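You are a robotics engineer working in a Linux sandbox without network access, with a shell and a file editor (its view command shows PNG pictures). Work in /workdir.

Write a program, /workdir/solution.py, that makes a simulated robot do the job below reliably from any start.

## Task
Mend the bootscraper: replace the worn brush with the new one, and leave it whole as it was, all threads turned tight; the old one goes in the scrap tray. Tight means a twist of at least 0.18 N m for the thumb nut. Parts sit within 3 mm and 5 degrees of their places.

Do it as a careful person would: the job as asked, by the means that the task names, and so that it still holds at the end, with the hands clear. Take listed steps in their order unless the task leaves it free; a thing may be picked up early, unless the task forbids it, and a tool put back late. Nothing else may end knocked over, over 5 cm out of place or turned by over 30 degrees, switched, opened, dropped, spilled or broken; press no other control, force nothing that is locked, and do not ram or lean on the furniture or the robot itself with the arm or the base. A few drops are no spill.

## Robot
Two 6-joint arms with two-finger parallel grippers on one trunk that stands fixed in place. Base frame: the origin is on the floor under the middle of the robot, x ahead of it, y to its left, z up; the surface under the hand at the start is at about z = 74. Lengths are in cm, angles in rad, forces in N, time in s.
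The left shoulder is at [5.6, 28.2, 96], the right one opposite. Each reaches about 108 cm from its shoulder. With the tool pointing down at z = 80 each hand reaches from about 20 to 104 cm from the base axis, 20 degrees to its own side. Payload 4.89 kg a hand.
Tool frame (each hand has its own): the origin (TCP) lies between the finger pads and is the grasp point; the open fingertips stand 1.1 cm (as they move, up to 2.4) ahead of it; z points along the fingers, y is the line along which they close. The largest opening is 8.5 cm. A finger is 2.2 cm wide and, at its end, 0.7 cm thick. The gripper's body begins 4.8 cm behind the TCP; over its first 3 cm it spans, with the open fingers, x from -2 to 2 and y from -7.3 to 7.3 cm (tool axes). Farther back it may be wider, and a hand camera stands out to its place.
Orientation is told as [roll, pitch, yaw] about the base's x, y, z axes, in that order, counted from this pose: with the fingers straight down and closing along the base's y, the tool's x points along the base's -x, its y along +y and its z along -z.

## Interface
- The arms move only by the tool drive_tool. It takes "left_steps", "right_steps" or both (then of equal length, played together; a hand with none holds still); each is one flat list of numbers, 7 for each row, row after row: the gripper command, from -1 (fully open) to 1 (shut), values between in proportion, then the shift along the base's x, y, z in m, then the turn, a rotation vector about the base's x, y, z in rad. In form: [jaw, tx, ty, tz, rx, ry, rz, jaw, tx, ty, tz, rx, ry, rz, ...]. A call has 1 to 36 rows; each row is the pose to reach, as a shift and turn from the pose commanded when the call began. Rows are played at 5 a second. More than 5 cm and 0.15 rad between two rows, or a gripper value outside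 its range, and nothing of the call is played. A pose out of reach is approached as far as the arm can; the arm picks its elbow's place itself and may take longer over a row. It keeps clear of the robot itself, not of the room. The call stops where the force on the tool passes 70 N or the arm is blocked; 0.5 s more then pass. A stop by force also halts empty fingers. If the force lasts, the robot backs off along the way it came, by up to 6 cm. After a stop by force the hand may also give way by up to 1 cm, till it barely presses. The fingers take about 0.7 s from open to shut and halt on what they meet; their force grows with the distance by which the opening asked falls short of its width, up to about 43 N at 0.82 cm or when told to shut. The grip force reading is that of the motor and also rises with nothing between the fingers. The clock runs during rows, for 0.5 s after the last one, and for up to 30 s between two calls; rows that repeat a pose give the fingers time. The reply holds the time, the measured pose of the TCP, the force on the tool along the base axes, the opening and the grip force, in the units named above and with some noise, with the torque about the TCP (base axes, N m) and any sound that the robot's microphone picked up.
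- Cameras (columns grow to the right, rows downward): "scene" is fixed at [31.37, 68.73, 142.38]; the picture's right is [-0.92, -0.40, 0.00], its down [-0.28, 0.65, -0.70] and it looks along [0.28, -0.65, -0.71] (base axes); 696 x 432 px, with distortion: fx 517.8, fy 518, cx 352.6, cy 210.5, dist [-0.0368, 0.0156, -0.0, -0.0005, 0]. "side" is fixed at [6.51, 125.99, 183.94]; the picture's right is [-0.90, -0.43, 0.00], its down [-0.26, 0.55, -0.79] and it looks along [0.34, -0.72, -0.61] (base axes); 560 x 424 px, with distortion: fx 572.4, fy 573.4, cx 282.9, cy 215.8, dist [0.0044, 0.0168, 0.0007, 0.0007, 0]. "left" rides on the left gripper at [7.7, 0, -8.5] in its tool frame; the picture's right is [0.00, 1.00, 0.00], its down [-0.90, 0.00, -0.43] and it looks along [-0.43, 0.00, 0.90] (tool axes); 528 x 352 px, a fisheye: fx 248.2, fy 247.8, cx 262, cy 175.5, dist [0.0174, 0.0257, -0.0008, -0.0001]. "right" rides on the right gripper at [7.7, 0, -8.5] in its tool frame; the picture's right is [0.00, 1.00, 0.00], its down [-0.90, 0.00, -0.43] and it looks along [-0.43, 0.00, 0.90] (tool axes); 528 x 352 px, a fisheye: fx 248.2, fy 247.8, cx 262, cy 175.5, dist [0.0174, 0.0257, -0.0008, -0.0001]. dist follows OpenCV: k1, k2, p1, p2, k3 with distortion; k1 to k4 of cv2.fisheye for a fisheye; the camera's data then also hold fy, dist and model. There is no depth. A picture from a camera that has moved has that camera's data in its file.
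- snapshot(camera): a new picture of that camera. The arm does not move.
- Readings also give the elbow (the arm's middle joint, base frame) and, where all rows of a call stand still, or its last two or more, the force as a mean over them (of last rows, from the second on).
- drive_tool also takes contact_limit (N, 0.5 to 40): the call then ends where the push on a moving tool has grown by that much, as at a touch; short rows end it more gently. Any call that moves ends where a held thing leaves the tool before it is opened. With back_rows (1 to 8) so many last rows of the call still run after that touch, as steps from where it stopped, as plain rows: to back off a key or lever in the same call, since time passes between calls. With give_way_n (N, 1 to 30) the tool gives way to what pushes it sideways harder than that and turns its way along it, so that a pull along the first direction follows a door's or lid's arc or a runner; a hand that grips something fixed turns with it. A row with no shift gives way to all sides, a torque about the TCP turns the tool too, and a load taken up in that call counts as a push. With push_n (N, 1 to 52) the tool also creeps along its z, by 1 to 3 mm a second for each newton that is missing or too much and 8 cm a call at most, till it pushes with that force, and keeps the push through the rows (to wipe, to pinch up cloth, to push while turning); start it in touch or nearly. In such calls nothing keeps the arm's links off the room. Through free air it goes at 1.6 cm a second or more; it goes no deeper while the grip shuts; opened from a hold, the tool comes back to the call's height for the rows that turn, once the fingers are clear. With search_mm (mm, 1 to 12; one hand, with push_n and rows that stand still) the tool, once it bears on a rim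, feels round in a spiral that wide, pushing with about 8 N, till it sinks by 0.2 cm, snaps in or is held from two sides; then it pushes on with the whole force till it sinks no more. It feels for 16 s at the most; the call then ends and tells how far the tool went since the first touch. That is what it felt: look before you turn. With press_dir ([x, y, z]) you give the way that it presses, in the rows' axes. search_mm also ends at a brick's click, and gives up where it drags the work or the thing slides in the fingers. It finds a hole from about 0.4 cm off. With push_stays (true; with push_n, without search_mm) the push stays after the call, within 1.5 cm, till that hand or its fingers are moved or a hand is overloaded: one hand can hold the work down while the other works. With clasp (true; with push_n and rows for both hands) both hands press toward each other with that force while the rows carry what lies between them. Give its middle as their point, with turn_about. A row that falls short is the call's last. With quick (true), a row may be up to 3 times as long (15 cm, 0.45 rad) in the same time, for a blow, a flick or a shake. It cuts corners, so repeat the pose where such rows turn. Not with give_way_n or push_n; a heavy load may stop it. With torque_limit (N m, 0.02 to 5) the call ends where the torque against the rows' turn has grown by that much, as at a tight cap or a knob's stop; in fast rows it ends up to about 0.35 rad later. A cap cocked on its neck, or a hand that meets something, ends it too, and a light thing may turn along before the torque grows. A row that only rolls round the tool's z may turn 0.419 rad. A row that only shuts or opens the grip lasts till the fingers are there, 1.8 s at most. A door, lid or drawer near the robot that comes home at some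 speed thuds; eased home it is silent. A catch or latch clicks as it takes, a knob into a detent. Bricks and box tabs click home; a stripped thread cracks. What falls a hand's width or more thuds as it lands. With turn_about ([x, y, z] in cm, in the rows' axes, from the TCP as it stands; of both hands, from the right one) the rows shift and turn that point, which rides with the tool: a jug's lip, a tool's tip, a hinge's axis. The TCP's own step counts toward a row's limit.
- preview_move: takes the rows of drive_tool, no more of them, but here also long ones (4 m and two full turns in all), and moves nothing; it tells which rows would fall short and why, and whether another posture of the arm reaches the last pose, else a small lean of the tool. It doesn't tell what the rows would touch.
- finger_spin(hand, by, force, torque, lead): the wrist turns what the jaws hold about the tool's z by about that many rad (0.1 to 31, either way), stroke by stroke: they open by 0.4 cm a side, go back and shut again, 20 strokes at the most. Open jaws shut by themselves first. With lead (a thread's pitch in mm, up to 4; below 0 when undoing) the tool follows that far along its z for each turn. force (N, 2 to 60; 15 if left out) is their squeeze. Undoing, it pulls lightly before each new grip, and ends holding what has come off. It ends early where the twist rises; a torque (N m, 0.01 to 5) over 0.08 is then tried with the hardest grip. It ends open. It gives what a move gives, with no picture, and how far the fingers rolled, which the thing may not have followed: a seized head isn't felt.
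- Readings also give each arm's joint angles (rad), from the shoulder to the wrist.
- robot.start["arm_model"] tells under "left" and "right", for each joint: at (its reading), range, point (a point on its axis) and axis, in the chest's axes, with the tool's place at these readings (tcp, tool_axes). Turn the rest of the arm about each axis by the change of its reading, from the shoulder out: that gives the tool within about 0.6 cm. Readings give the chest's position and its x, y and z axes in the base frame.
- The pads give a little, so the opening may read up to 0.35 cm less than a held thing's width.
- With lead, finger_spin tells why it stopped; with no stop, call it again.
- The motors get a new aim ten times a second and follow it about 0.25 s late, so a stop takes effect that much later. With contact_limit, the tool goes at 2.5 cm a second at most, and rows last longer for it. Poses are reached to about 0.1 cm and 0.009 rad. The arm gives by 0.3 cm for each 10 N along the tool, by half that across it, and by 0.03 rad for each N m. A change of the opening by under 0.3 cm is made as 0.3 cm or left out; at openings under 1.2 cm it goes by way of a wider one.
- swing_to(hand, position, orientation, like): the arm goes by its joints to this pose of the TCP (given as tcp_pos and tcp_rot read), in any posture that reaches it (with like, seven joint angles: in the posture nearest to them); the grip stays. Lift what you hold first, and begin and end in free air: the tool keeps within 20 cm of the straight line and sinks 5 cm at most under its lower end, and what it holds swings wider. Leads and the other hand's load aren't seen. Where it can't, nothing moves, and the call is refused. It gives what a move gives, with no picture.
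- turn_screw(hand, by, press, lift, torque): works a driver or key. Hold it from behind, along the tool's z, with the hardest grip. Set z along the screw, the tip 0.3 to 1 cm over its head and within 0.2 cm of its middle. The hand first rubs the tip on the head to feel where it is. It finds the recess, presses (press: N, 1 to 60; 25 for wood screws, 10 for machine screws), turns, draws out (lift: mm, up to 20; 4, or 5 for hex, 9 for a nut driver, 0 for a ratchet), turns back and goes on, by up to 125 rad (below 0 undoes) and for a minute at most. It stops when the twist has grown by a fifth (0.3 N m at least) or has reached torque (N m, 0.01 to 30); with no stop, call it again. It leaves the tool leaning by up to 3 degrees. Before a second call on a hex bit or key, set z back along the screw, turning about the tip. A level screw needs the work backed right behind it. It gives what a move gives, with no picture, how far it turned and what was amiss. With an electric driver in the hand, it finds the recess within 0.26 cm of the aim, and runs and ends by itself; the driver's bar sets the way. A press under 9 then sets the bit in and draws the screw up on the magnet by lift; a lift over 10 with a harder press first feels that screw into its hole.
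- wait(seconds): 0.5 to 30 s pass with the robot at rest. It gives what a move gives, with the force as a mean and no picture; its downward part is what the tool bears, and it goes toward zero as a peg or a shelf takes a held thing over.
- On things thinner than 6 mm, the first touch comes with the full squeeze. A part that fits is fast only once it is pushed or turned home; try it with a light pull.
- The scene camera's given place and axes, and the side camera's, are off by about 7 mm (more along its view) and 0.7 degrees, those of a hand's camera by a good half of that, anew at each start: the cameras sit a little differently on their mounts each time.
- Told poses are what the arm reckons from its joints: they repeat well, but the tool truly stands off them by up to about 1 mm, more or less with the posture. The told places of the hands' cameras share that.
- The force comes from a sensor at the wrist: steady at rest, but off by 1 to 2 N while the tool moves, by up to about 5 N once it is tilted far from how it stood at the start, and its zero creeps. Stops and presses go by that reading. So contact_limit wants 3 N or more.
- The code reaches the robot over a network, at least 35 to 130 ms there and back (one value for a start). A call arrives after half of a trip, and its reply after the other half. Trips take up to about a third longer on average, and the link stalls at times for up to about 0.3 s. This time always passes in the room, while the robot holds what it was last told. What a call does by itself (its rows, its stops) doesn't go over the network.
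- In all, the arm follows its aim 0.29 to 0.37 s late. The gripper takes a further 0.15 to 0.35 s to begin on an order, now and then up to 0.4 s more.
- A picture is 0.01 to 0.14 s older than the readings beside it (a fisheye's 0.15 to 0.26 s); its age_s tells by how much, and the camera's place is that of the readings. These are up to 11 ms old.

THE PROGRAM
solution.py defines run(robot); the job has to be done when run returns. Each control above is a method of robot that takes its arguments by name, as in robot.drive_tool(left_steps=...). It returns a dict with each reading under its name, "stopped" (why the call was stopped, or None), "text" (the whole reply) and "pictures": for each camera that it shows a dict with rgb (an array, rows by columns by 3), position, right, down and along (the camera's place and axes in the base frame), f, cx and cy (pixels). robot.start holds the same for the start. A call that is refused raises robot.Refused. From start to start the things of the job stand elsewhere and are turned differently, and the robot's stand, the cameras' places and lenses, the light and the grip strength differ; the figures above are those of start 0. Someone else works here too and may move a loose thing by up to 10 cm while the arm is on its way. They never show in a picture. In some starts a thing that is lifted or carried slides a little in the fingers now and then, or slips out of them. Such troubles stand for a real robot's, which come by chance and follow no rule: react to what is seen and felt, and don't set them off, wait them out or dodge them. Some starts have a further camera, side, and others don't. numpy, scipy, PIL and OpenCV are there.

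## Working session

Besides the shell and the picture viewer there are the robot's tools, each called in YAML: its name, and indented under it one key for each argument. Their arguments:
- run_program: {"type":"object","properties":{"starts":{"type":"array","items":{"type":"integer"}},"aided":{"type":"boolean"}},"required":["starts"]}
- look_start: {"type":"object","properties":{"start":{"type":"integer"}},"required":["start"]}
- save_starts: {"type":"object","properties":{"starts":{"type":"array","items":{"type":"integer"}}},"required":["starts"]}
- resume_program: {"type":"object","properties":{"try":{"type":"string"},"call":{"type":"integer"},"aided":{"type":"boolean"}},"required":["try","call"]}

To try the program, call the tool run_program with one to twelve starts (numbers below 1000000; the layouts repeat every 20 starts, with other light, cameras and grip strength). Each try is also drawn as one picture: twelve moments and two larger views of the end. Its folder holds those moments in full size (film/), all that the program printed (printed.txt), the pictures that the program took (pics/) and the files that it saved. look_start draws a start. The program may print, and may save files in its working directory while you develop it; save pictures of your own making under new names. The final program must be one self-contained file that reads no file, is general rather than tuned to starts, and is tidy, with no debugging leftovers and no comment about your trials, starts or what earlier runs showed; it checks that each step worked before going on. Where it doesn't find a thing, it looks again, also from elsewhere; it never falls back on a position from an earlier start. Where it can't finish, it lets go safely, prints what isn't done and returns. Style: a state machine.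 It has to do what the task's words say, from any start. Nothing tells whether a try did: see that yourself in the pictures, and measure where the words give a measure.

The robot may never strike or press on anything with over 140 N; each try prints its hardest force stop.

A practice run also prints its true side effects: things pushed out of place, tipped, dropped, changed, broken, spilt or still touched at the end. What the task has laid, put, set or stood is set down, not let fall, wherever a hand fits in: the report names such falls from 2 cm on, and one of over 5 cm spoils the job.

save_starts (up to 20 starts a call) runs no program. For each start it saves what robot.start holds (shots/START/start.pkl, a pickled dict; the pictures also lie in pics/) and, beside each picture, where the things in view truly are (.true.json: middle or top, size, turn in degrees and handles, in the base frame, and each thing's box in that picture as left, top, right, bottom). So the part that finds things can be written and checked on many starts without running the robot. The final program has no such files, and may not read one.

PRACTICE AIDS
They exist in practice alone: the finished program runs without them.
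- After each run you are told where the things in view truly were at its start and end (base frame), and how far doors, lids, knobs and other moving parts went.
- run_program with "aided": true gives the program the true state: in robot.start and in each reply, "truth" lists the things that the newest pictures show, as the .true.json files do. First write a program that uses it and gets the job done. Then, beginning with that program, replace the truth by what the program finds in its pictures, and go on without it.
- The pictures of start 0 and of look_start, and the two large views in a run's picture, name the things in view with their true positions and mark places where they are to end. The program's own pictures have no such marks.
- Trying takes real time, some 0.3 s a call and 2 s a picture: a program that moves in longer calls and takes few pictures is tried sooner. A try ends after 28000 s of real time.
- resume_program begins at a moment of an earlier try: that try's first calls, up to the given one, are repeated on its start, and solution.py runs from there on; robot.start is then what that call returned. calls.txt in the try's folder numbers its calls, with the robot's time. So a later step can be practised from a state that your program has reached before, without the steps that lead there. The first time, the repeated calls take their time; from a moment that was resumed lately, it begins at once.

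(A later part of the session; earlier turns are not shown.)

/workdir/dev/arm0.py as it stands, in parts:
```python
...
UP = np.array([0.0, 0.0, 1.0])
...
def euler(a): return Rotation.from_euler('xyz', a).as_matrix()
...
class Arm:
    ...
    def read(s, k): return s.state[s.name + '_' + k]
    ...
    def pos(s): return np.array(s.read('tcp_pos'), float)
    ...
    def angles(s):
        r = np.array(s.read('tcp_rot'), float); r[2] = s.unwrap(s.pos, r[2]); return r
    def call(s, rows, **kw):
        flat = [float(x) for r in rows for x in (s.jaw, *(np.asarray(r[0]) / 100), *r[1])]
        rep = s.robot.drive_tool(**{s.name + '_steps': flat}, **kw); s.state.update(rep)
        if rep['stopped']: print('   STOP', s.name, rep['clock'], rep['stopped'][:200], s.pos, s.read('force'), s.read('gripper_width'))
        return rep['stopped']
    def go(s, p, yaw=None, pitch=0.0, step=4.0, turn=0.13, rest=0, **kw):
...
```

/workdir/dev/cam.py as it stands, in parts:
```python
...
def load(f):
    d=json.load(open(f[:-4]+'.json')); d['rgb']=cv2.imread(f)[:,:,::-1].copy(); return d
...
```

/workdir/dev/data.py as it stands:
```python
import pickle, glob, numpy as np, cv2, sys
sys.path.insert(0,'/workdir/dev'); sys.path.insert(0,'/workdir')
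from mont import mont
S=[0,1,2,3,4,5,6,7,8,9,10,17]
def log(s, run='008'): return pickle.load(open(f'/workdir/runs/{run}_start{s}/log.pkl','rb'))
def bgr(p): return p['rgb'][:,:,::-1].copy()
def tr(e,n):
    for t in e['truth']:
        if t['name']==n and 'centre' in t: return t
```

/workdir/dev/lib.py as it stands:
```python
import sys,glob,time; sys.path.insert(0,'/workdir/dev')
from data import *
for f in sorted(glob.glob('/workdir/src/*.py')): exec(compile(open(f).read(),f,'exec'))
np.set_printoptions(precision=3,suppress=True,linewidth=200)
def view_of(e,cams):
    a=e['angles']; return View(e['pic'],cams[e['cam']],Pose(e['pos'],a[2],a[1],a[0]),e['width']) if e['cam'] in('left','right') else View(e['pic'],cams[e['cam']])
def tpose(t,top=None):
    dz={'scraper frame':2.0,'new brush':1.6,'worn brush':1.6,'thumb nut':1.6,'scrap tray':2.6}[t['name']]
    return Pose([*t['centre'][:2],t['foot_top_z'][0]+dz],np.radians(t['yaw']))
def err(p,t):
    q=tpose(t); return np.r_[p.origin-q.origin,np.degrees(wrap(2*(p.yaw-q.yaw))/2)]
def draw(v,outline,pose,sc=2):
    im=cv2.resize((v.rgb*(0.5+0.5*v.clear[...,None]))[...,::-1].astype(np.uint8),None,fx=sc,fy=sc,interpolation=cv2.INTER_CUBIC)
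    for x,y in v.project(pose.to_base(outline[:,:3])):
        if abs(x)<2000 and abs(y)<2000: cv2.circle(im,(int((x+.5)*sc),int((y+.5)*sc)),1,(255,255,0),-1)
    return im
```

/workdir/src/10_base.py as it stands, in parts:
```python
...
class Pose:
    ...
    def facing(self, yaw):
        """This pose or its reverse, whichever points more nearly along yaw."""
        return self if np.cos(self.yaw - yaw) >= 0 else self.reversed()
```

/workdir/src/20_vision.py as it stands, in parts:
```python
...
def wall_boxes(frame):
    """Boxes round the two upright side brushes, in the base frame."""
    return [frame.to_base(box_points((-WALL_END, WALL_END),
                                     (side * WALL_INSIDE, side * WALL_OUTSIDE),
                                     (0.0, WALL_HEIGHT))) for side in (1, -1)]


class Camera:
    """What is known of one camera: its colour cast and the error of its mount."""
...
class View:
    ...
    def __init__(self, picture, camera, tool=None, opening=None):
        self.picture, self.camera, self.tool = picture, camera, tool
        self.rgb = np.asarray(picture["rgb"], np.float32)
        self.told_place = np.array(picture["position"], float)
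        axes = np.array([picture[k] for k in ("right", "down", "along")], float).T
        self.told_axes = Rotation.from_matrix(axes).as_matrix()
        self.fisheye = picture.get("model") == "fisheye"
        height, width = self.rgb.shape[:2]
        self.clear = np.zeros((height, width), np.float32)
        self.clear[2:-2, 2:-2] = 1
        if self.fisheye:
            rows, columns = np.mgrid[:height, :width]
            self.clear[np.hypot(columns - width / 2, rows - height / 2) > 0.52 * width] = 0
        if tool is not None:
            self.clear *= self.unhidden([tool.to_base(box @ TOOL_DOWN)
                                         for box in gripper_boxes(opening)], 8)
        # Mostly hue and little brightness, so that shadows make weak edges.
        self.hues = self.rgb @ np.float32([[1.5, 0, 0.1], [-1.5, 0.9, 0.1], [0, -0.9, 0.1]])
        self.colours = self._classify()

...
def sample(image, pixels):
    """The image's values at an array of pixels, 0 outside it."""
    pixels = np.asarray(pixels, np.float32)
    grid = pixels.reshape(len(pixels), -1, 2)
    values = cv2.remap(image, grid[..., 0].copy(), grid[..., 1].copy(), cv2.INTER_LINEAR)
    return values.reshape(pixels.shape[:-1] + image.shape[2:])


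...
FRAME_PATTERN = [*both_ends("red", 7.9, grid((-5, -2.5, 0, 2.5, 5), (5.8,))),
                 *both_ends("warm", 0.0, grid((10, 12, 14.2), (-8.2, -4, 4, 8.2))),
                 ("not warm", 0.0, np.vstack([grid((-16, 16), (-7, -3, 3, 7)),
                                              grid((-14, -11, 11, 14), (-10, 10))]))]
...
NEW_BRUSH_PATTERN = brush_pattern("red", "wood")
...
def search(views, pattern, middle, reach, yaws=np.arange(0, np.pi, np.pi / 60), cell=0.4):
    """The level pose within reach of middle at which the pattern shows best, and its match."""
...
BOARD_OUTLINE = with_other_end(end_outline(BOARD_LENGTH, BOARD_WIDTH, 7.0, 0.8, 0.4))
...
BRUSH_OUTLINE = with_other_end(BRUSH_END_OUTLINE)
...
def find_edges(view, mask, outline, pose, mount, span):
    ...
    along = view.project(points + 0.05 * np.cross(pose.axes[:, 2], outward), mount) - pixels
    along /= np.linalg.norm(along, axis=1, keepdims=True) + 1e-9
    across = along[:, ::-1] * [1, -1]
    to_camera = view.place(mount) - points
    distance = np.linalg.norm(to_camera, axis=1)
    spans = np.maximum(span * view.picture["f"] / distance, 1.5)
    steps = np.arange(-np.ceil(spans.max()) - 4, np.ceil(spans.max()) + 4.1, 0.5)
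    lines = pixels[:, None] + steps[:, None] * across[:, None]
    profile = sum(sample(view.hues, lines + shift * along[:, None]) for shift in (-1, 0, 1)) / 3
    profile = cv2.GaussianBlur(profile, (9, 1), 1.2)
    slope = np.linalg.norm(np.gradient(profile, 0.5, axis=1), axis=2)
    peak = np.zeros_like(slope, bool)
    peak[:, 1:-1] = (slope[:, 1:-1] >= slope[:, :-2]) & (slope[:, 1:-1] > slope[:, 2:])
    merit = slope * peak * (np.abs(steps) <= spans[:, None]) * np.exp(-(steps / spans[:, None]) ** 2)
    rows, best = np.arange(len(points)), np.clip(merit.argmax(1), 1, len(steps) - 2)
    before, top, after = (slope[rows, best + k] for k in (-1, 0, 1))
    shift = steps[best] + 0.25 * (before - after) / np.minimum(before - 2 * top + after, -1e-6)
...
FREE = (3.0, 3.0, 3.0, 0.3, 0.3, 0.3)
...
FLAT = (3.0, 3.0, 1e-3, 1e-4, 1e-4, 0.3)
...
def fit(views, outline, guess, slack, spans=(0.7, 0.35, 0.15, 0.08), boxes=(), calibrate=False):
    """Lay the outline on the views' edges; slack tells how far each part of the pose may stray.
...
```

```bash
cd /workdir && python3 - <<'EOF'
s=open('src/20_vision.py').read()
s=s.replace('''        logs = np.log(self.rgb + 8)
        # Mostly hue and little brightness, so that shadows make weak edges.
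        self.hues = logs @ np.float32([[200, 0, 15], [-200, 120, 15], [0, -120, 15]])
''','''        # Mostly hue and little brightness, so that shadows make weak edges.
        self.hues = self.rgb @ np.float32([[1.5, 0, 0.1], [-1.5, 0.9, 0.1], [0, -0.9, 0.1]])
''')
s=s.replace('''    image = view.hues if span > FINE_SPAN else view.rgb
    profile = sum(sample(image, lines''','''    profile = sum(sample(view.hues, lines''')
s=s.replace('''FINE_SPAN = 0.0


''','')
open('src/20_vision.py','w').write(s)
EOF
cat > dev/t5.py <<'EOF'
import sys; sys.path.insert(0,'dev')
from lib import *
import pickle
CAL={}
for s in S:
    L=log(s)
    cams={'left':Camera(),'right':Camera()}
    for hand in('left','right'):
        es=[e for e in L if e['cam']==hand and e['tag'] in('over','plus','across','minus')]
        t0=time.time()
        vs=[view_of(e,cams) for e in es]
        T=[t for e in es for t in e['truth'] if t['name']=='scraper frame'][-1]
        q=tpose(T)
        p,m=search(vs[:1],FRAME_PATTERN,q.origin+[2,1,0],8)
        p2,mount,sh=fit(vs,BOARD_OUTLINE,p,FLAT,spans=(1.0,0.7,0.35,0.15,0.08),boxes=wall_boxes(p),calibrate=True)
        print(s,hand,'%.2f'%m,'->',err(p2,T),'mount',mount[:3],mount[3:]*1000,'%.2f'%sh,'%.1fs'%(time.time()-t0))
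        CAL[s,hand]=(mount,p2.vector)
pickle.dump(CAL,open('dev/cal.pkl','wb'))
EOF
python3 dev/t5.py
cat > dev/t8.py <<'EOF'
import sys; sys.path.insert(0,'dev')
from lib import *
import pickle
CAL=pickle.load(open('dev/cal.pkl','rb'))
ims=[]
for s in S:
    L=log(s); cams={'left':Camera(),'right':Camera()}
    for h in cams: cams[h].mount=CAL[s,h][0]
    for e in L:
        if e['tag']=='over': view_of(e,cams)
    hi=[e for e in L if e['tag']=='brush_high'][0]; ne=[e for e in L if e['tag']=='brush_near'][0]
    T=tr(hi,'new brush'); q=tpose(T)
    v1,v2=view_of(hi,cams),view_of(ne,cams)
    p,m=search([v1],NEW_BRUSH_PATTERN,q.origin+[2,1,0],12)
    p=p.facing(hi['angles'][2])
    p1,_,s1=fit([v1],BRUSH_OUTLINE,p,FLAT)
    p2,_,s2=fit([v1],BRUSH_OUTLINE,p,FREE)
    p3,_,s3=fit([v1,v2],BRUSH_OUTLINE,p1,FREE)
    print(s,'%.2f'%m,err(p1,T)[[0,1,3]],'%.2f'%s1,'| free',err(p2,T),np.degrees([p2.pitch,p2.roll]).round(1),'| two',err(p3,T),np.degrees([p3.pitch,p3.roll]).round(1),'%.2f'%s3, T['tilt'])
    if s in(0,5,10): ims+= [draw(v1,BRUSH_OUTLINE,p3,1.5),draw(v2,BRUSH_OUTLINE,p3,1.5)]
cv2.imwrite('v/a.png',np.vstack([np.hstack(ims[i:i+2]) for i in (0,2,4)]))
EOF
python3 dev/t8.py
```

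```text
0 left 0.99 -> [-0.032 -0.025 -0.    -0.515] mount [ 0.118  0.014 -0.766] [-6.159 -1.437 12.607] 0.97 0.2s
0 right 0.99 -> [-0.02   0.057  0.     0.175] mount [-0.403  0.187  0.229] [-4.15   7.293 -6.354] 0.97 0.2s
1 left 0.98 -> [ 0.     0.019 -0.     0.236] mount [-0.178  0.34  -0.886] [ 1.947 14.681  4.669] 0.98 0.2s
1 right 0.99 -> [-0.01   0.069 -0.     0.651] mount [-0.694  0.129 -0.433] [ 5.634 20.035 -7.231] 0.98 0.2s
2 left 0.99 -> [-0.002 -0.078  0.    -0.078] mount [0.15  0.076 0.197] [-0.569 -0.171  3.846] 0.97 0.2s
2 right 0.99 -> [-0.107 -0.139 -0.    -0.145] mount [-0.215  0.03  -0.103] [8.19  4.674 3.11 ] 0.99 0.1s
3 left 0.99 -> [ 0.015  0.049 -0.     0.248] mount [ 0.189  0.178 -0.854] [1.827 1.727 3.12 ] 0.98 0.2s
3 right 0.99 -> [ 0.023  0.057 -0.     1.589] mount [-0.548  0.065 -0.273] [-4.74  17.714 -7.966] 0.95 0.2s
4 left 0.99 -> [ 0.063 -0.064 -0.    -0.074] mount [ 0.219 -0.05  -0.322] [ 4.618 -1.836 -0.592] 0.99 0.1s
4 right 0.98 -> [ 0.131 -0.093 -0.     0.301] mount [ 0.115  0.352 -0.118] [0.373 4.121 0.827] 0.97 0.2s
5 left 0.99 -> [ 0.03  -0.105 -0.     1.073] mount [-0.311  0.233 -0.726] [-6.058  9.798 -6.445] 0.97 0.2s
5 right 0.99 -> [ 0.02  -0.154 -0.     1.07 ] mount [-0.205  0.377 -0.506] [ 3.077  9.867 -8.392] 0.99 0.2s
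6 left 0.99 -> [-0.022  0.009  0.     0.192] mount [ 0.024 -0.148  0.26 ] [-2.467 -1.839  0.85 ] 0.99 0.1s
6 right 0.97 -> [ 0.091 -0.04  -0.     0.091] mount [-0.051 -0.066 -1.057] [2.474 1.392 2.435] 0.99 0.1s
7 left 0.99 -> [ 0.034  0.062 -0.    -0.197] mount [-0.018  0.252 -0.501] [-2.053  7.481 -6.131] 0.98 0.2s
7 right 0.94 -> [ 0.084  0.017 -0.    -0.243] mount [ 0.716  0.325 -0.735] [6.355 3.548 1.555] 0.97 0.2s
8 left 0.99 -> [ 0.042 -0.026  0.    -0.281] mount [-0.028 -0.124  0.176] [-2.36   2.137  7.064] 0.99 0.2s
8 right 0.98 -> [-0.074  0.016 -0.     0.378] mount [ 0.266 -0.187 -0.143] [ -5.907   3.277 -11.626] 0.99 0.2s
9 left 0.98 -> [-0.046  0.039 -0.    -0.047] mount [-0.2   -0.237 -0.498] [-5.295  8.513  7.717] 0.98 0.1s
9 right 0.94 -> [-0.082  0.039 -0.     0.406] mount [-0.214  0.177 -0.849] [ 0.885 11.291 -4.218] 0.98 0.2s
10 left 0.99 -> [-0.077 -0.02  -0.     0.205] mount [ 0.197  0.305 -0.486] [-0.894 -4.074  0.21 ] 0.98 0.2s
10 right 0.98 -> [ 0.026 -0.006  0.     0.298] mount [0.265 0.058 0.945] [-3.29  -5.376  1.463] 0.99 0.2s
17 left 0.99 -> [ 0.006 -0.03   0.    -0.072] mount [ 0.147 -0.275 -0.204] [-3.474  4.869 -1.502] 0.97 0.1s
17 right 0.99 -> [-0.018  0.02  -0.     0.306] mount [0.343 0.035 0.27 ] [-6.774  2.68  -6.809] 0.99 0.2s
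0 0.86 [-0.051  0.02   0.116] 0.99 | free [-0.062 -0.003  0.185  0.119] [-0.2  0.2] | two [-0.051  0.021  0.194  0.111] [ 0. -1.] 0.99 0
1 0.79 [-0.019  0.127  0.383] 1.00 | free [-0.015  0.119  0.207  0.39 ] [0.5 0.5] | two [0.015 0.128 0.154 0.708] [ 0.4 -1.9] 0.98 0
2 0.84 [-0.132 -0.126  0.24 ] 0.97 | free [-0.144 -0.122  0.252  0.244] [-0.1 -1.6] | two [-0.124 -0.124  0.263  0.26 ] [ 0.1 -1.9] 1.00 0
3 0.87 [-0.071  0.082  1.05 ] 1.00 | free [-0.085  0.075  0.221  1.053] [0.2 0.3] | two [-0.064  0.034  0.202  1.297] [ 0.2 -1.2] 0.97 0
4 0.84 [ 0.058 -0.066 -0.107] 0.97 | free [ 0.05  -0.065  0.25  -0.109] [ 0.2 -0.1] | two [ 0.075 -0.063  0.253 -0.16 ] [0.3 3.5] 1.00 0
5 0.70 [-0.048 -0.173  0.952] 0.73 | free [-0.029 -0.149  0.472  1.069] [0.7 0.3] | two [-0.034 -0.156  0.35   1.073] [0.1 0.5] 0.91 0
6 0.88 [ 0.065 -0.011  0.164] 0.95 | free [ 0.049 -0.011  0.33   0.166] [0.2 0.2] | two [ 0.048 -0.012  0.28   0.148] [-0. -0.] 1.00 0
7 0.48 [-0.885 -0.083  0.766] 0.67 | free [-0.886 -0.08   0.176  0.745] [ 1.3 -1.5] | two [-0.896 -0.077  0.065  0.691] [0.7 0.2] 0.61 0
8 0.79 [-0.057  0.102  0.139] 0.95 | free [-0.068  0.109  0.306  0.178] [ 0.3 -0.7] | two [-0.075  0.111  0.255  0.117] [-0.   1.1] 0.97 0
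9 0.85 [-0.064 -0.005 -0.293] 0.95 | free [-0.07  -0.022  0.217 -0.283] [-0.2  2. ] | two [-0.043 -0.006  0.259 -0.448] [0.3 3.7] 1.00 0
10 0.83 [-0.077 -0.026 -0.213] 0.80 | free [-0.087 -0.025  0.25  -0.207] [-0.4 -0.2] | two [-0.059 -0.027  0.273 -0.18 ] [-0.1  0.1] 0.97 0
17 0.83 [-0.066  0.064  0.65 ] 1.00 | free [-0.073  0.049  0.15   0.644] [-0.1  0.8] | two [-0.04   0.08   0.193  0.694] [0.4 1.3] 1.00 0
```

View /workdir/v/a.png

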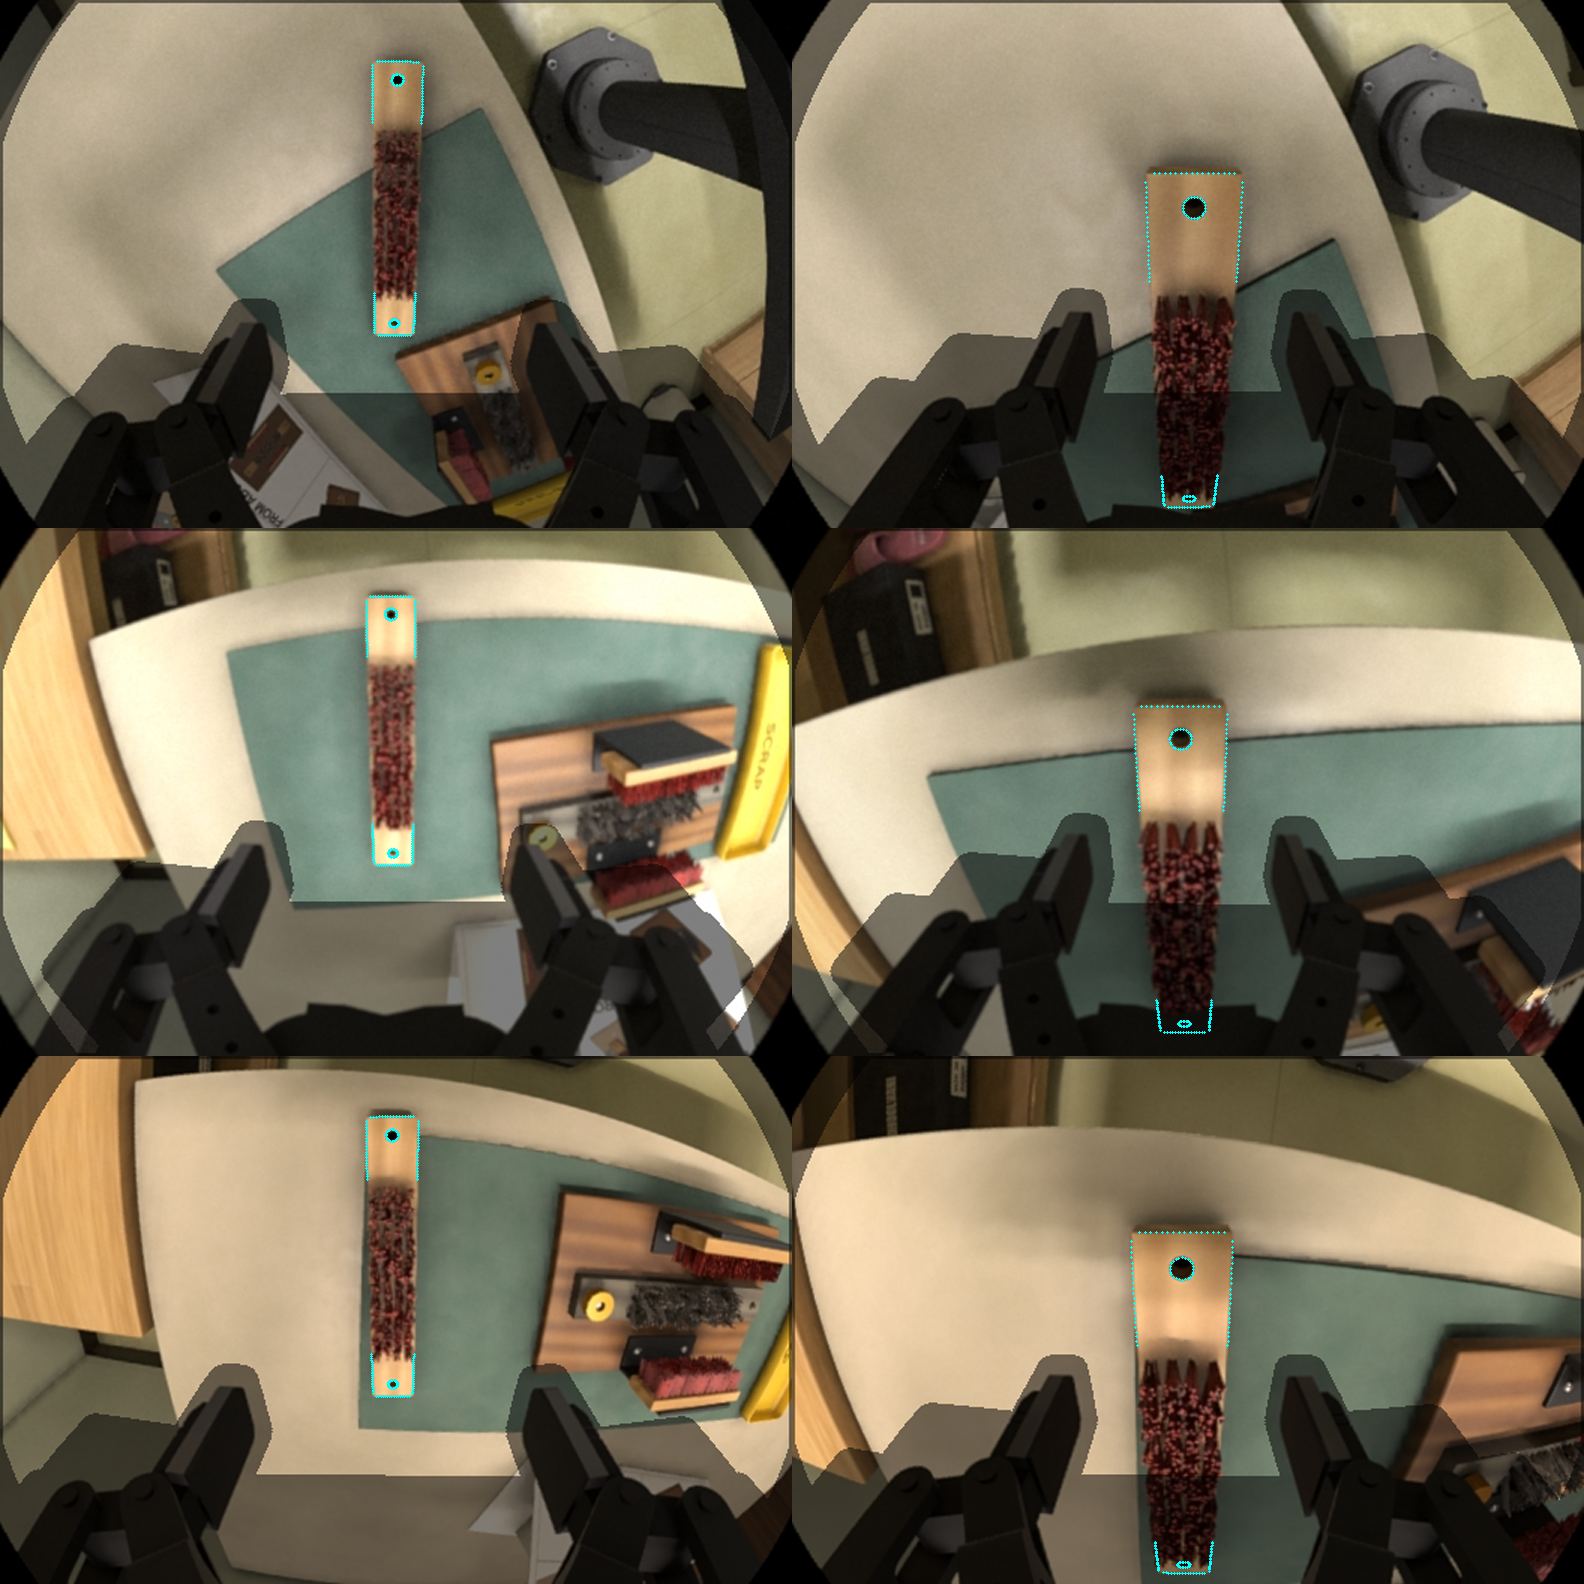

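```bash
cd /workdir && cat > dev/t9.py <<'EOF'
import sys; sys.path.insert(0,'dev')
from lib import *
import pickle
CAL=pickle.load(open('dev/cal.pkl','rb'))
ims=[]
for s in (7,5,8):
    L=log(s); cams={'left':Camera(),'right':Camera()}
    for h in cams: cams[h].mount=CAL[s,h][0]
    for e in L:
        if e['tag']=='over': view_of(e,cams)
    hi=[e for e in L if e['tag']=='brush_high'][0]
    T=tr(hi,'new brush'); q=tpose(T); print(T, hi['pos'], hi['angles'])
    v1=view_of(hi,cams)
    p,m=search([v1],NEW_BRUSH_PATTERN,q.origin+[2,1,0],12)
    ims+=[draw(v1,BRUSH_OUTLINE,p,1)]+[cv2.cvtColor((np.dstack([v1.colours[a] for a in c])*255).astype(np.uint8),cv2.COLOR_RGB2BGR) for c in (('red','wood','yellow'),('warm','mat','grey'))]
cv2.imwrite('v/a.png',np.vstack([np.hstack(ims[i:i+3]) for i in (0,3,6)]))
EOF
python3 dev/t9.py
```

```text
{'name': 'new brush', 'centre': [54.1, -31.3, 76.6], 'size': [26.0, 4.0, 4.0], 'yaw': -172.0, 'tilt': 0, 'foot_top_z': [74.6, 78.6]} [ 51.13 -31.75  98.94] [-0.004  0.003  0.141]
{'name': 'new brush', 'centre': [74.5, -31.1, 76.6], 'size': [26.0, 4.0, 4.0], 'yaw': -6.0, 'tilt': 0, 'foot_top_z': [74.6, 78.6]} [ 71.58 -30.74  98.9 ] [ 0.    -0.003 -0.106]
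{'name': 'new brush', 'centre': [48.9, -39.7, 76.6], 'size': [26.0, 4.0, 4.0], 'yaw': 29.0, 'tilt': 0, 'foot_top_z': [74.6, 78.6]} [ 46.3  -41.16  98.95] [ 0.002 -0.005  0.51 ]
```

View /workdir/v/a.png

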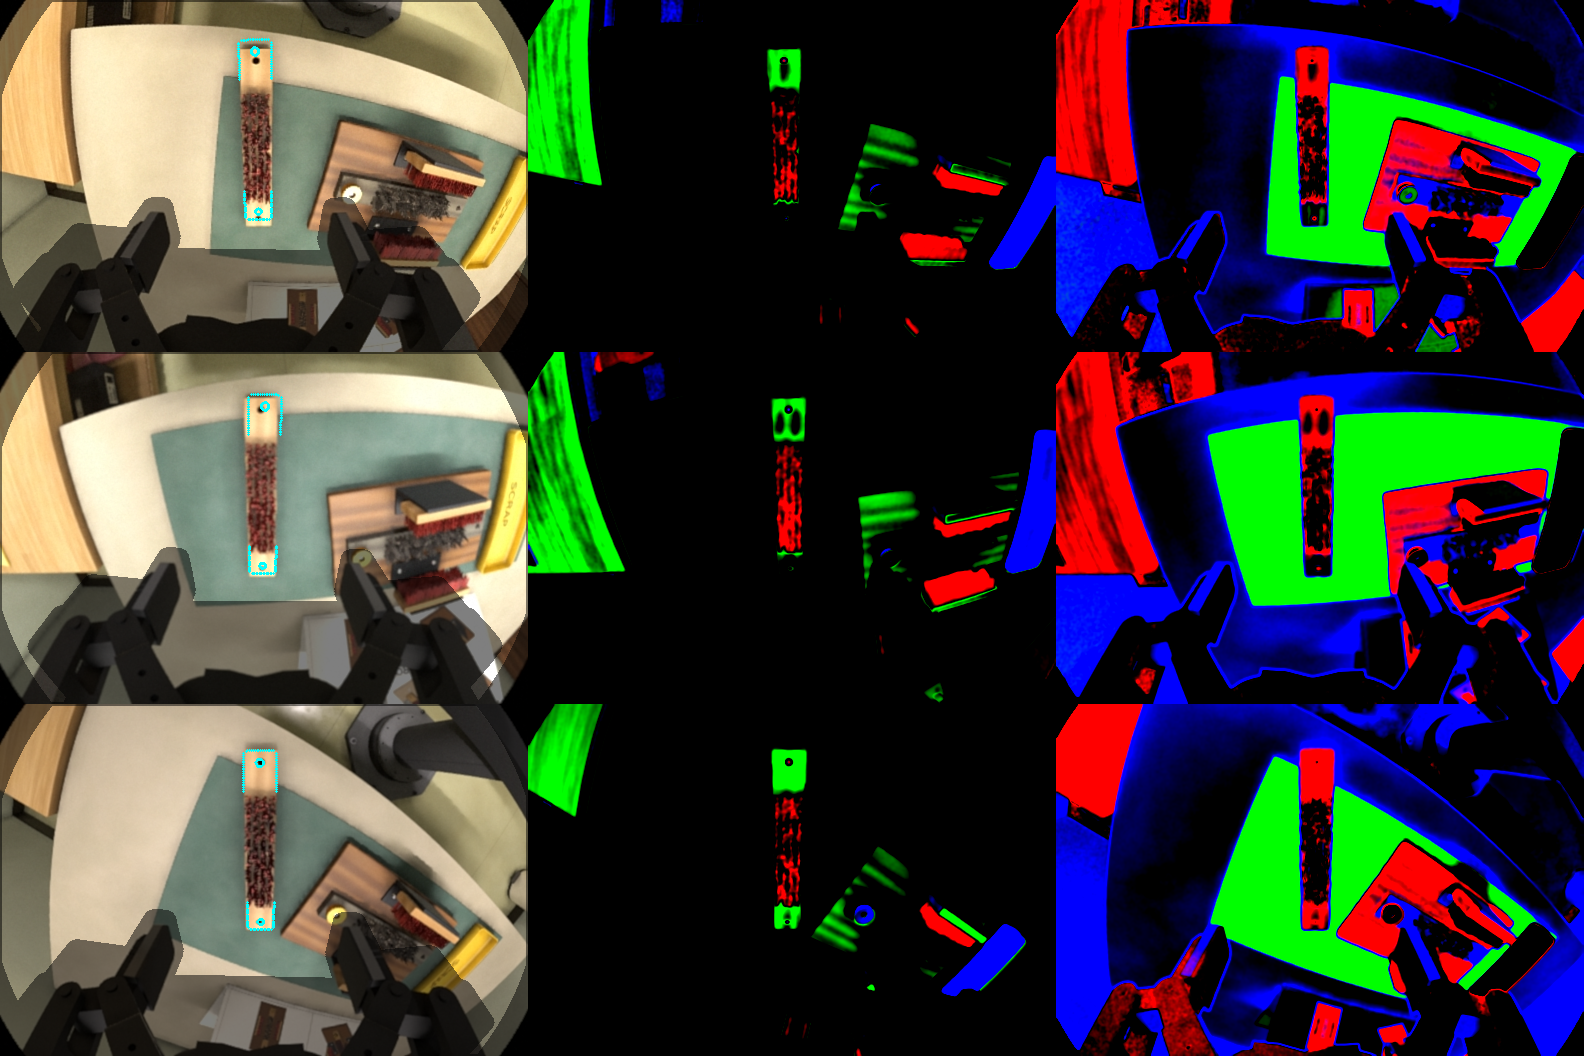

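```bash
cd /workdir && python3 - <<'EOF'
import json,glob,numpy as np
for s in range(20):
    T={}
    for f in glob.glob(f'shots/{s}/pics/*.true.json'):
        for t in json.load(open(f))['things']:
            T[t['name']]=t
    F=T['scraper frame']; y=np.radians(F['yaw']); u=np.array([np.cos(y),np.sin(y)]); v=np.array([-u[1],u[0]])
    o=[]
    for n,t in T.items():
        if n in('scraper frame','worn brush','thumb nut'): continue
        c=t.get('centre') or t.get('top') or t.get('middle')
        if c is None: o.append(n); continue
        d=np.array(c[:2])-F['centre'][:2]
        o.append('%s(%.0f,%.0f|%.0f)'%(n[:9],d@u,d@v,((t.get('yaw',0)-F['yaw'])%180))+(str(t.get('size')) if s==0 else ''))
    print(s,F['centre'][:2],F['yaw'],*sorted(o))
EOF
cat > dev/e7.py <<'EOF'
def run(robot):
    st = dict(robot.start); R = Arm(robot,'right',st)
    rng=np.random.default_rng(1)
    def e(p,yaw): 
        w = Rotation.from_matrix(euler(R.angles) @ euler([0,0,yaw]).T).as_rotvec()
        return np.r_[(R.pos-p)*10,w*1000].round(1)
    np.set_printoptions(suppress=True,linewidth=200)
    rep=robot.preview_move(right_steps=[-1,0.3,0,0,0,0,0,-1,0.6,0,0,0,0,0]); print({k:v for k,v in rep.items() if k!='pictures'})
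    for k in range(4):
        p=np.array([60+10*rng.random(),-20-10*rng.random(),100]); yaw=1.3+rng.random()*0.5
        R.go(p,yaw,rest=1); print('go   ',e(p,yaw))
        for j in range(2):
            d=p-R.pos; w=Rotation.from_matrix(euler([0,0,yaw]) @ euler(R.angles).T).as_rotvec()
            R.call([(d+0.3*UP,w+[0,0,0.03]),(d,w),(d,w)]); print(' hop ',e(p,yaw))
        R.call([(-0.15*i*UP,np.zeros(3)) for i in range(1,11)],contact_limit=4); print(' down',e(p-1.5*UP,yaw))
        R.call([(-0.15*i*UP,np.zeros(3)) for i in range(1,11)],contact_limit=4); print(' down',e(p-3*UP,yaw))
        if k<2:
          for i in range(1,5):
            R.call([(np.zeros(3),np.array([0,0,0.003]))]*2); print(' +3  ',e(p-3*UP,yaw))
EOF
cat dev/arm0.py dev/e7.py > solution.py
```

```text
0 [60.2, 5.3] -98.0 new brush(30,2|155)[26.0, 4.0, 4.0] scrap tra(-29,-0|96)[29.0, 10.5, 2.6] scraper k(-3,3|6)[74.0, 31.0, 0.6]
1 [59.5, -12.2] -105.0 new brush(32,9|174) scrap tra(-25,-5|105) scraper k(-0,2|15) scraper l(-14,27|12)
2 [59.0, -9.0] -93.0 new brush(22,-4|97) scrap tra(-30,-1|93) scraper k(-4,1|3) scraper l(-7,31|3)
3 [58.7, -5.3] -83.0 new brush(24,-6|89) scrap tra(-29,1|85) scraper k(-3,-1|175) scraper l(10,29|168)
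4 [63.1, 0.4] -81.0 new brush(21,-7|81) scrap tra(-27,6|80) scraper k(-1,1|170)
5 [82.6, -6.3] -85.0 new brush(24,-10|79) scrap tra(-24,-1|85) scraper k(2,-3|175)
6 [58.4, -6.8] -81.0 new brush(20,-4|79) scrap tra(-30,5|79) scraper k(-5,0|169) scraper l(-9,33|161)
7 [58.1, -6.2] -92.0 new brush(25,-3|100) scrap tra(-32,2|92) scraper k(-6,3|2)
8 [50.8, -14.9] -90.0 new brush(25,-2|119) scrap tra(-28,3|92) scraper k(-2,4|2)
9 [73.2, -3.1] -92.0 new brush(34,0|130) scrap tra(-22,-3|89) scraper k(4,-4|179)
10 [63.8, -7.1] -85.0 new brush(29,-1|91) scrap tra(-31,6|87) scraper k(-5,4|177)
11 [66.0, -9.5] -85.0 new brush(29,-1|120) scrap tra(-31,6|85) scraper k(-5,3|175)
12 [58.3, -4.4] -91.0 new brush(31,1|118) scrap tra(-22,4|92) scraper k(4,5|2)
13 [53.9, -6.6] -74.0 new brush(27,-9|94) scrap tra(-28,6|78) scraper k(-2,1|168) scraper l(-1,33|167)
14 [52.8, -3.8] -85.0 new brush(31,-12|179) scrap tra(-24,2|83) scraper k(2,-1|173) scraper l(18,28|176)
15 [60.7, -3.0] -86.0 new brush(25,-7|106) scrap tra(-31,1|84) scraper k(-5,-2|174) scraper l(5,26|176)
16 [59.6, -6.3] -86.0 new brush(30,-11|4) scrap tra(-26,2|85) scraper k(-0,-1|175) scraper l(8,29|173)
17 [74.7, 5.1] -40.0 new brush(28,-7|99) scrap tra(-23,3|88) scraper k(3,2|178)
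18 [61.5, -13.4] -99.0 new brush(28,9|88) scrap tra(-26,-4|102) scraper k(-1,1|12) scraper l(-17,29|3)
19 [65.6, 1.2] -81.0 new brush(34,-4|85) scrap tra(-23,3|82) scraper k(2,-1|172) scraper l(21,25|169)
```

run_program:
  starts: [0]
  aided: true

```text
start 0: the program ran to its end; ended at 50 s after 29 calls; force stops 0; side effects: none; picture: runs/009_start0/film.png
truly, at the start (base frame, cm): scraper frame middle [60.2, 5.3, 79.8], turned -98.0 degrees; new brush middle [58.1, -24.5, 76.6], turned -123.0 degrees; thumb nut middle [58.6, -6.1, 79.0], turned -98.0 degrees; worn brush middle [60.2, 5.3, 78.6], turned -98.0 degrees; scrap tray top [64.2, 34.0, 75.0], turned -2.0 degrees; scrap tray middle [64.2, 34.0, 75.9], turned -2.0 degrees; scraper kit board middle [63.4, 8.0, 74.3], turned -92.0 degrees
truly, at the end (base frame, cm): scraper frame middle [60.2, 5.3, 79.8], turned -98.0 degrees; new brush middle [58.1, -24.5, 76.6], turned -123.0 degrees; thumb nut middle [58.6, -6.1, 79.0], turned -98.0 degrees; worn brush middle [60.2, 5.3, 78.6], turned -98.0 degrees; scrap tray top [64.2, 34.0, 75.0], turned -2.0 degrees; scrap tray middle [64.2, 34.0, 75.9], turned -2.0 degrees; scraper kit board middle [63.4, 8.0, 74.3], turned -92.0 degrees
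{'stopped': None, 'text': 'right hand would fall short: row 1, 2 (row 1: joint 3 at its end (1 is at the shoulder); short by 0.4 cm and 0.0 rad; no clear posture reaches the last pose from here)', 'right hand would fall short': 'row 1, 2 (row 1: joint 3 at its end (1 is at the shoulder); short by 0.4 cm and 0.0 rad; no clear posture reaches the last pose from here)', 'truth': [{'name': 'scraper frame', 'centre': [60.2, 5.3, 79.8], 'size': [30.0, 18.0, 10.5], 'yaw': -98.0, 'tilt': 0, 'foot_top_z': [74.6, 85.1]}, {'name': 'new brush', 'centre': [58.1, -24.5, 76.6], 'size': [26.0, 4.0, 4.0], 'yaw': -123.0, 'tilt': 0, 'foot_top_z': [74.6, 78.6]}, {'name': 'thumb nut', 'centre': [58.6, -6.1, 79.0], 'size': [2.7, 2.7, 1.6], 'yaw': -98.0, 'tilt': 0, 'foot_top_z': [78.2, 79.8]}, {'name': 'worn brush', 'centre': [60.2, 5.3, 78.6], 'size': [26.0, 4.0, 4.0], 'yaw': -98.0, 'tilt': 0, 'foot_top_z': [76.6, 80.6]}, {'name': 'scrap tray', 'top': [64.2, 34.0, 75.0], 'size': [28.4, 9.9], 'yaw': -2.0}, {'name': 'scrap tray', 'centre': [64.2, 34.0, 75.9], 'size': [29.0, 10.5, 2.6], 'yaw': -2.0, 'tilt': 0, 'foot_top_z': [74.6, 77.2]}, {'name': 'scraper kit board', 'centre': [63.4, 8.0, 74.3], 'size': [74.0, 31.0, 0.6], 'yaw': -92.0, 'tilt': 0, 'foot_top_z': [74.0, 74.6]}]}
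go    [-0.3 -0.2 -0.2  0.   0.   2.9]
 hop  [-0.2 -0.2 -0.4 -0.4 -2.  -2.1]
 hop  [ 1.   0.3  0.8 -0.4 -2.  -2.1]
 down [ 0.5  0.4  0.5 -0.4 -2.  -2.1]
 down [ 0.5  0.3  0.9 -0.4 -2.  -2.1]
 +3   [ 0.5  0.3  1.  -0.4 -2.  -2.1]
 +3   [ 0.5  0.1 -0.1 -0.4 -2.   6.9]
 +3   [ 0.5  0.1 -0.1 -0.4 -2.   6.9]
 +3   [ 0.5  0.1 -0.1 -0.4 -2.   6.9]
go    [ 0.   0.6  0.2 -4.9  2.3 -0.7]
 hop  [-1.  -0.3  0.1  3.3  4.8  4.3]
 hop  [ 1.  -0.1  0.3  1.8 -4.1  3.3]
 down [ 0.7 -0.4  0.4 -0.2 -4.   3.3]
 down [ 0.9 -0.4  0.1  1.8 -4.1  3.3]
 +3   [ 0.8 -0.4  0.2  1.8 -4.1  3.3]
 +3   [ 0.8 -0.4  0.2  1.8 -4.1  3.3]
 +3   [ 0.8 -0.4  0.2  1.8 -4.1 12.3]
 +3   [ 0.8 -0.4  0.2  1.8 -4.1 12.3]
go    [ 0.1  0.6  0.1 -2.  -0.  -0.8]
 hop  [-0.2 -0.4 -0.3 -2.   2.   3.2]
 hop  [ 0.6  0.1  0.8  2.  -7.   1.2]
 down [ 0.4  0.1  0.4  2.  -7.   1.2]
 down [ 0.2  0.1  0.1  2.  -7.   1.2]
go    [-0.3 -0.2 -0.1 -2.   2.  -2.1]
 hop  [ 0.2  0.1  0.3  5.   5.  -3.1]
 hop  [ 0.2  0.1  0.2 -2.   2.   4.9]
 down [ 0.3  0.3 -0.2 -2.   2.   4.9]
 down [ 0.2  0.4  0.1 -2.   2.   4.9]
```

```bash
cd /workdir && cat > dev/e7.py <<'EOF'
def run(robot):
    st = dict(robot.start); R = Arm(robot,'right',st)
    np.set_printoptions(suppress=True,linewidth=200)
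    f=open('out.txt','w')
    Z=np.zeros(3)
    a0=R.angles.copy(); p0=R.pos.copy()
    for ax in (2,1):
        c=0
        for d in (3,3,3,3,-12,10,11,12,13,-14,-15,-17,20,22,-25,-28,30,-33,40,-47,60,-70,100,-113,50):
            w=Z.copy(); w[ax]=d/1000; c+=d
            R.call([(Z,w)]); print('rot',ax,d,'cum',c,'meas',((R.angles-a0)*1000).round(1),'err',round((R.angles-a0)[ax]*1000-c,1),((R.pos-p0)*10).round(1),file=f)
        w=Z.copy(); w[ax]=-c/1000; R.call([(Z,w)])
    c=0
    for d in (.3,.3,.3,.3,-1.2,1.1,1.3,-1.5,-1.7,2,2.3,-2.6,-3,3.4,4,-5.3,7.2,-10.4,20.3,-17):
        c+=d; R.call([(np.array([d/10,0,0]),Z)]); print('x',d,'cum',round(c,1),'meas',((R.pos-p0)*10).round(1),'err',round((R.pos-p0)[0]*10-c,1),((R.angles-a0)*1000).round(1),file=f)
    f.close()
EOF
cat dev/arm0.py dev/e7.py > solution.py
```

```text
(no output)
```

run_program:
  starts: [0]
  aided: true

```text
start 0: the program ran to its end; ended at 69 s after 72 calls; force stops 0; side effects: none; picture: runs/010_start0/film.png
truly, at the start (base frame, cm): scraper frame middle [60.2, 5.3, 79.8], turned -98.0 degrees; new brush middle [58.1, -24.5, 76.6], turned -123.0 degrees; thumb nut middle [58.6, -6.1, 79.0], turned -98.0 degrees; worn brush middle [60.2, 5.3, 78.6], turned -98.0 degrees; scrap tray top [64.2, 34.0, 75.0], turned -2.0 degrees; scrap tray middle [64.2, 34.0, 75.9], turned -2.0 degrees; scraper kit board middle [63.4, 8.0, 74.3], turned -92.0 degrees
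truly, at the end (base frame, cm): scraper frame middle [60.2, 5.3, 79.8], turned -98.0 degrees; new brush middle [58.1, -24.5, 76.6], turned -123.0 degrees; thumb nut middle [58.6, -6.1, 79.0], turned -98.0 degrees; worn brush middle [60.2, 5.3, 78.6], turned -98.0 degrees; scrap tray top [64.2, 34.0, 75.0], turned -2.0 degrees; scrap tray middle [64.2, 34.0, 75.9], turned -2.0 degrees; scraper kit board middle [63.4, 8.0, 74.3], turned -92.0 degrees
```

```bash
cd /workdir && cat runs/010_start0/out.txt
```

```text
rot 2 3 cum 3 meas [ 0.  0. -0.] err -3.0 [-0.1 -0.1 -0.1]
rot 2 3 cum 6 meas [0. 0. 9.] err 3.0 [-0.1 -0.1  0. ]
rot 2 3 cum 9 meas [0. 0. 9.] err -0.0 [-0.1 -0.1 -0.1]
rot 2 3 cum 12 meas [0. 0. 9.] err -3.0 [-0.1 -0.1 -0.1]
rot 2 -12 cum 0 meas [0. 0. 0.] err 0.0 [-0.1  0.   0. ]
rot 2 10 cum 10 meas [0. 0. 9.] err -1.0 [-0.1  0.   0. ]
rot 2 11 cum 21 meas [ 0.  0. 17.] err -4.0 [-0.1  0.   0. ]
rot 2 12 cum 33 meas [ 0.  0. 35.] err 2.0 [0. 0. 0.]
rot 2 13 cum 46 meas [ 0.  0. 44.] err -2.0 [0. 0. 0.]
rot 2 -14 cum 32 meas [ 0.  0. 35.] err 3.0 [0. 0. 0.]
rot 2 -15 cum 17 meas [ 0.  0. 18.] err 1.0 [0. 0. 0.]
rot 2 -17 cum 0 meas [0. 0. 0.] err 0.0 [0.  0.  0.1]
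rot 2 20 cum 20 meas [ 0.  0. 17.] err -3.0 [0.  0.  0.1]
rot 2 22 cum 42 meas [ 0.  0. 46.] err 4.0 [0.  0.1 0.1]
rot 2 -25 cum 17 meas [ 0.  0. 17.] err 0.0 [0.  0.1 0.1]
rot 2 -28 cum -11 meas [  0.   0. -11.] err -0.0 [0.  0.1 0.1]
rot 2 30 cum 19 meas [ 0.  0. 18.] err -1.0 [0.  0.1 0.1]
rot 2 -33 cum -14 meas [  0.   0. -14.] err -0.0 [0.  0.1 0.1]
rot 2 40 cum 26 meas [ 0.  0. 25.] err -1.0 [0.  0.1 0.2]
rot 2 -47 cum -21 meas [  0.   0. -23.] err -2.0 [0.  0.1 0.2]
rot 2 60 cum 39 meas [ 0.  0. 40.] err 1.0 [0.  0.1 0.2]
rot 2 -70 cum -31 meas [  0.   0. -30.] err 1.0 [0.  0.2 0.2]
rot 2 100 cum 69 meas [ 0.  0. 70.] err 1.0 [0.  0.2 0.3]
rot 2 -113 cum -44 meas [  0.   0. -45.] err -1.0 [0.  0.2 0.3]
rot 2 50 cum 6 meas [0. 0. 4.] err -2.0 [0.  0.2 0.3]
rot 1 3 cum 3 meas [ 0.  0. -2.] err -3.0 [0.  0.3 0.3]
rot 1 3 cum 6 meas [-3.  9. -2.] err 3.0 [-0.1  0.3  0.3]
rot 1 3 cum 9 meas [-3.  9. -2.] err 0.0 [0.1 0.3 0.3]
rot 1 3 cum 12 meas [-3.  9. -2.] err -3.0 [0.1 0.3 0.3]
rot 1 -12 cum 0 meas [ 0.  0. -2.] err 0.0 [0.2 0.4 0.4]
rot 1 10 cum 10 meas [-4.  9. -2.] err -1.0 [-0.1  0.3  0.4]
rot 1 11 cum 21 meas [ 1. 19. -2.] err -2.0 [0.3 0.4 0.4]
rot 1 12 cum 33 meas [-2. 28. -2.] err -5.0 [-0.3  0.1  0.2]
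rot 1 13 cum 46 meas [ 0. 49. -2.] err 3.0 [-0.5 -0.1 -0.1]
rot 1 -14 cum 32 meas [ 0. 30. -2.] err -2.0 [-0.2 -0.2 -0.1]
rot 1 -15 cum 17 meas [ 3. 21. -2.] err 4.0 [-0.3 -0.2  0. ]
rot 1 -17 cum 0 meas [ 1.  2. -2.] err 2.0 [-0.5 -0.1  0. ]
rot 1 20 cum 20 meas [ 3. 21. -2.] err 1.0 [-0.4 -0.1  0.1]
rot 1 22 cum 42 meas [ 3. 42. -2.] err 0.0 [ 0.  -0.1 -0.1]
rot 1 -25 cum 17 meas [ 3. 21. -2.] err 4.0 [-0.3 -0.1  0.1]
rot 1 -28 cum -11 meas [-4. -9. -2.] err 2.0 [-0.3 -0.2 -0.2]
rot 1 30 cum 19 meas [-3. 19. -2.] err 0.0 [-0.1  0.1  0. ]
rot 1 -33 cum -14 meas [-2. -9. -2.] err 5.0 [-0.2  0.1 -0.3]
rot 1 40 cum 26 meas [ 2. 26. -2.] err 0.0 [ 0.   0.3 -0.1]
rot 1 -47 cum -21 meas [ -4. -21.  -2.] err 0.0 [-0.2  0.1  0.1]
rot 1 60 cum 39 meas [ 2. 38. -2.] err -1.0 [-0.4 -0.2  0.4]
rot 1 -70 cum -31 meas [  0. -33.  -2.] err -2.0 [-0.7 -0.2  0. ]
rot 1 100 cum 69 meas [ 2. 68. -2.] err -1.0 [-1.1  0.5  0.5]
rot 1 -113 cum -44 meas [  2. -42.  -2.] err 2.0 [-0.4 -0.1 -0.2]
rot 1 50 cum 6 meas [ 0.  9. -2.] err 3.0 [-0.5 -0.1  0. ]
x 0.3 cum 0.3 meas [-0.5 -0.1  0. ] err -0.8 [ 4.  2. -2.]
x 0.3 cum 0.6 meas [0.4 0.3 0. ] err -0.2 [ 4.  2. -2.]
x 0.3 cum 0.9 meas [0.4 0.2 0. ] err -0.5 [ 4.  2. -2.]
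x 0.3 cum 1.2 meas [0.5 0.2 0. ] err -0.7 [ 4.  2. -2.]
x -1.2 cum 0.0 meas [-0.3 -0.1  0.1] err -0.3 [ 4.  2. -2.]
x 1.1 cum 1.1 meas [ 0.5  0.3 -0.1] err -0.6 [ 4.  2. -2.]
x 1.3 cum 2.4 meas [ 1.8 -0.3  0. ] err -0.6 [ 4.  2. -2.]
x -1.5 cum 0.9 meas [0.4 0.3 0.1] err -0.5 [ 4.  2. -2.]
x -1.7 cum -0.8 meas [-1.3 -0.4  0.2] err -0.5 [ 4.  2. -2.]
x 2 cum 1.2 meas [0.6 0.5 0.1] err -0.6 [ 4.  2. -2.]
x 2.3 cum 3.5 meas [3.  0.3 0. ] err -0.5 [ 4.  2. -2.]
x -2.6 cum 0.9 meas [0.7 0.5 0. ] err -0.2 [ 4.  2. -2.]
x -3 cum -2.1 meas [-2.7  0.1  0. ] err -0.6 [ 4.  2. -2.]
x 3.4 cum 1.3 meas [ 1.1 -0.2  0.1] err -0.2 [ 4.  2. -2.]
x 4 cum 5.3 meas [ 4.8  0.1 -0.9] err -0.5 [ 4.  2. -2.]
x -5.3 cum 0.0 meas [ 0.2  0.4 -0.7] err 0.2 [ 4.  2. -2.]
x 7.2 cum 7.2 meas [ 7.   0.  -0.5] err -0.2 [ 4.  2. -2.]
x -10.4 cum -3.2 meas [-3.6  0.2 -0.7] err -0.4 [ 4.  2. -2.]
x 20.3 cum 17.1 meas [16.2  0.   0. ] err -0.9 [ 4.  3. -2.]
x -17 cum 0.1 meas [ 0.1 -0.2 -0.4] err -0.0 [ 4.  0. -2.]
```

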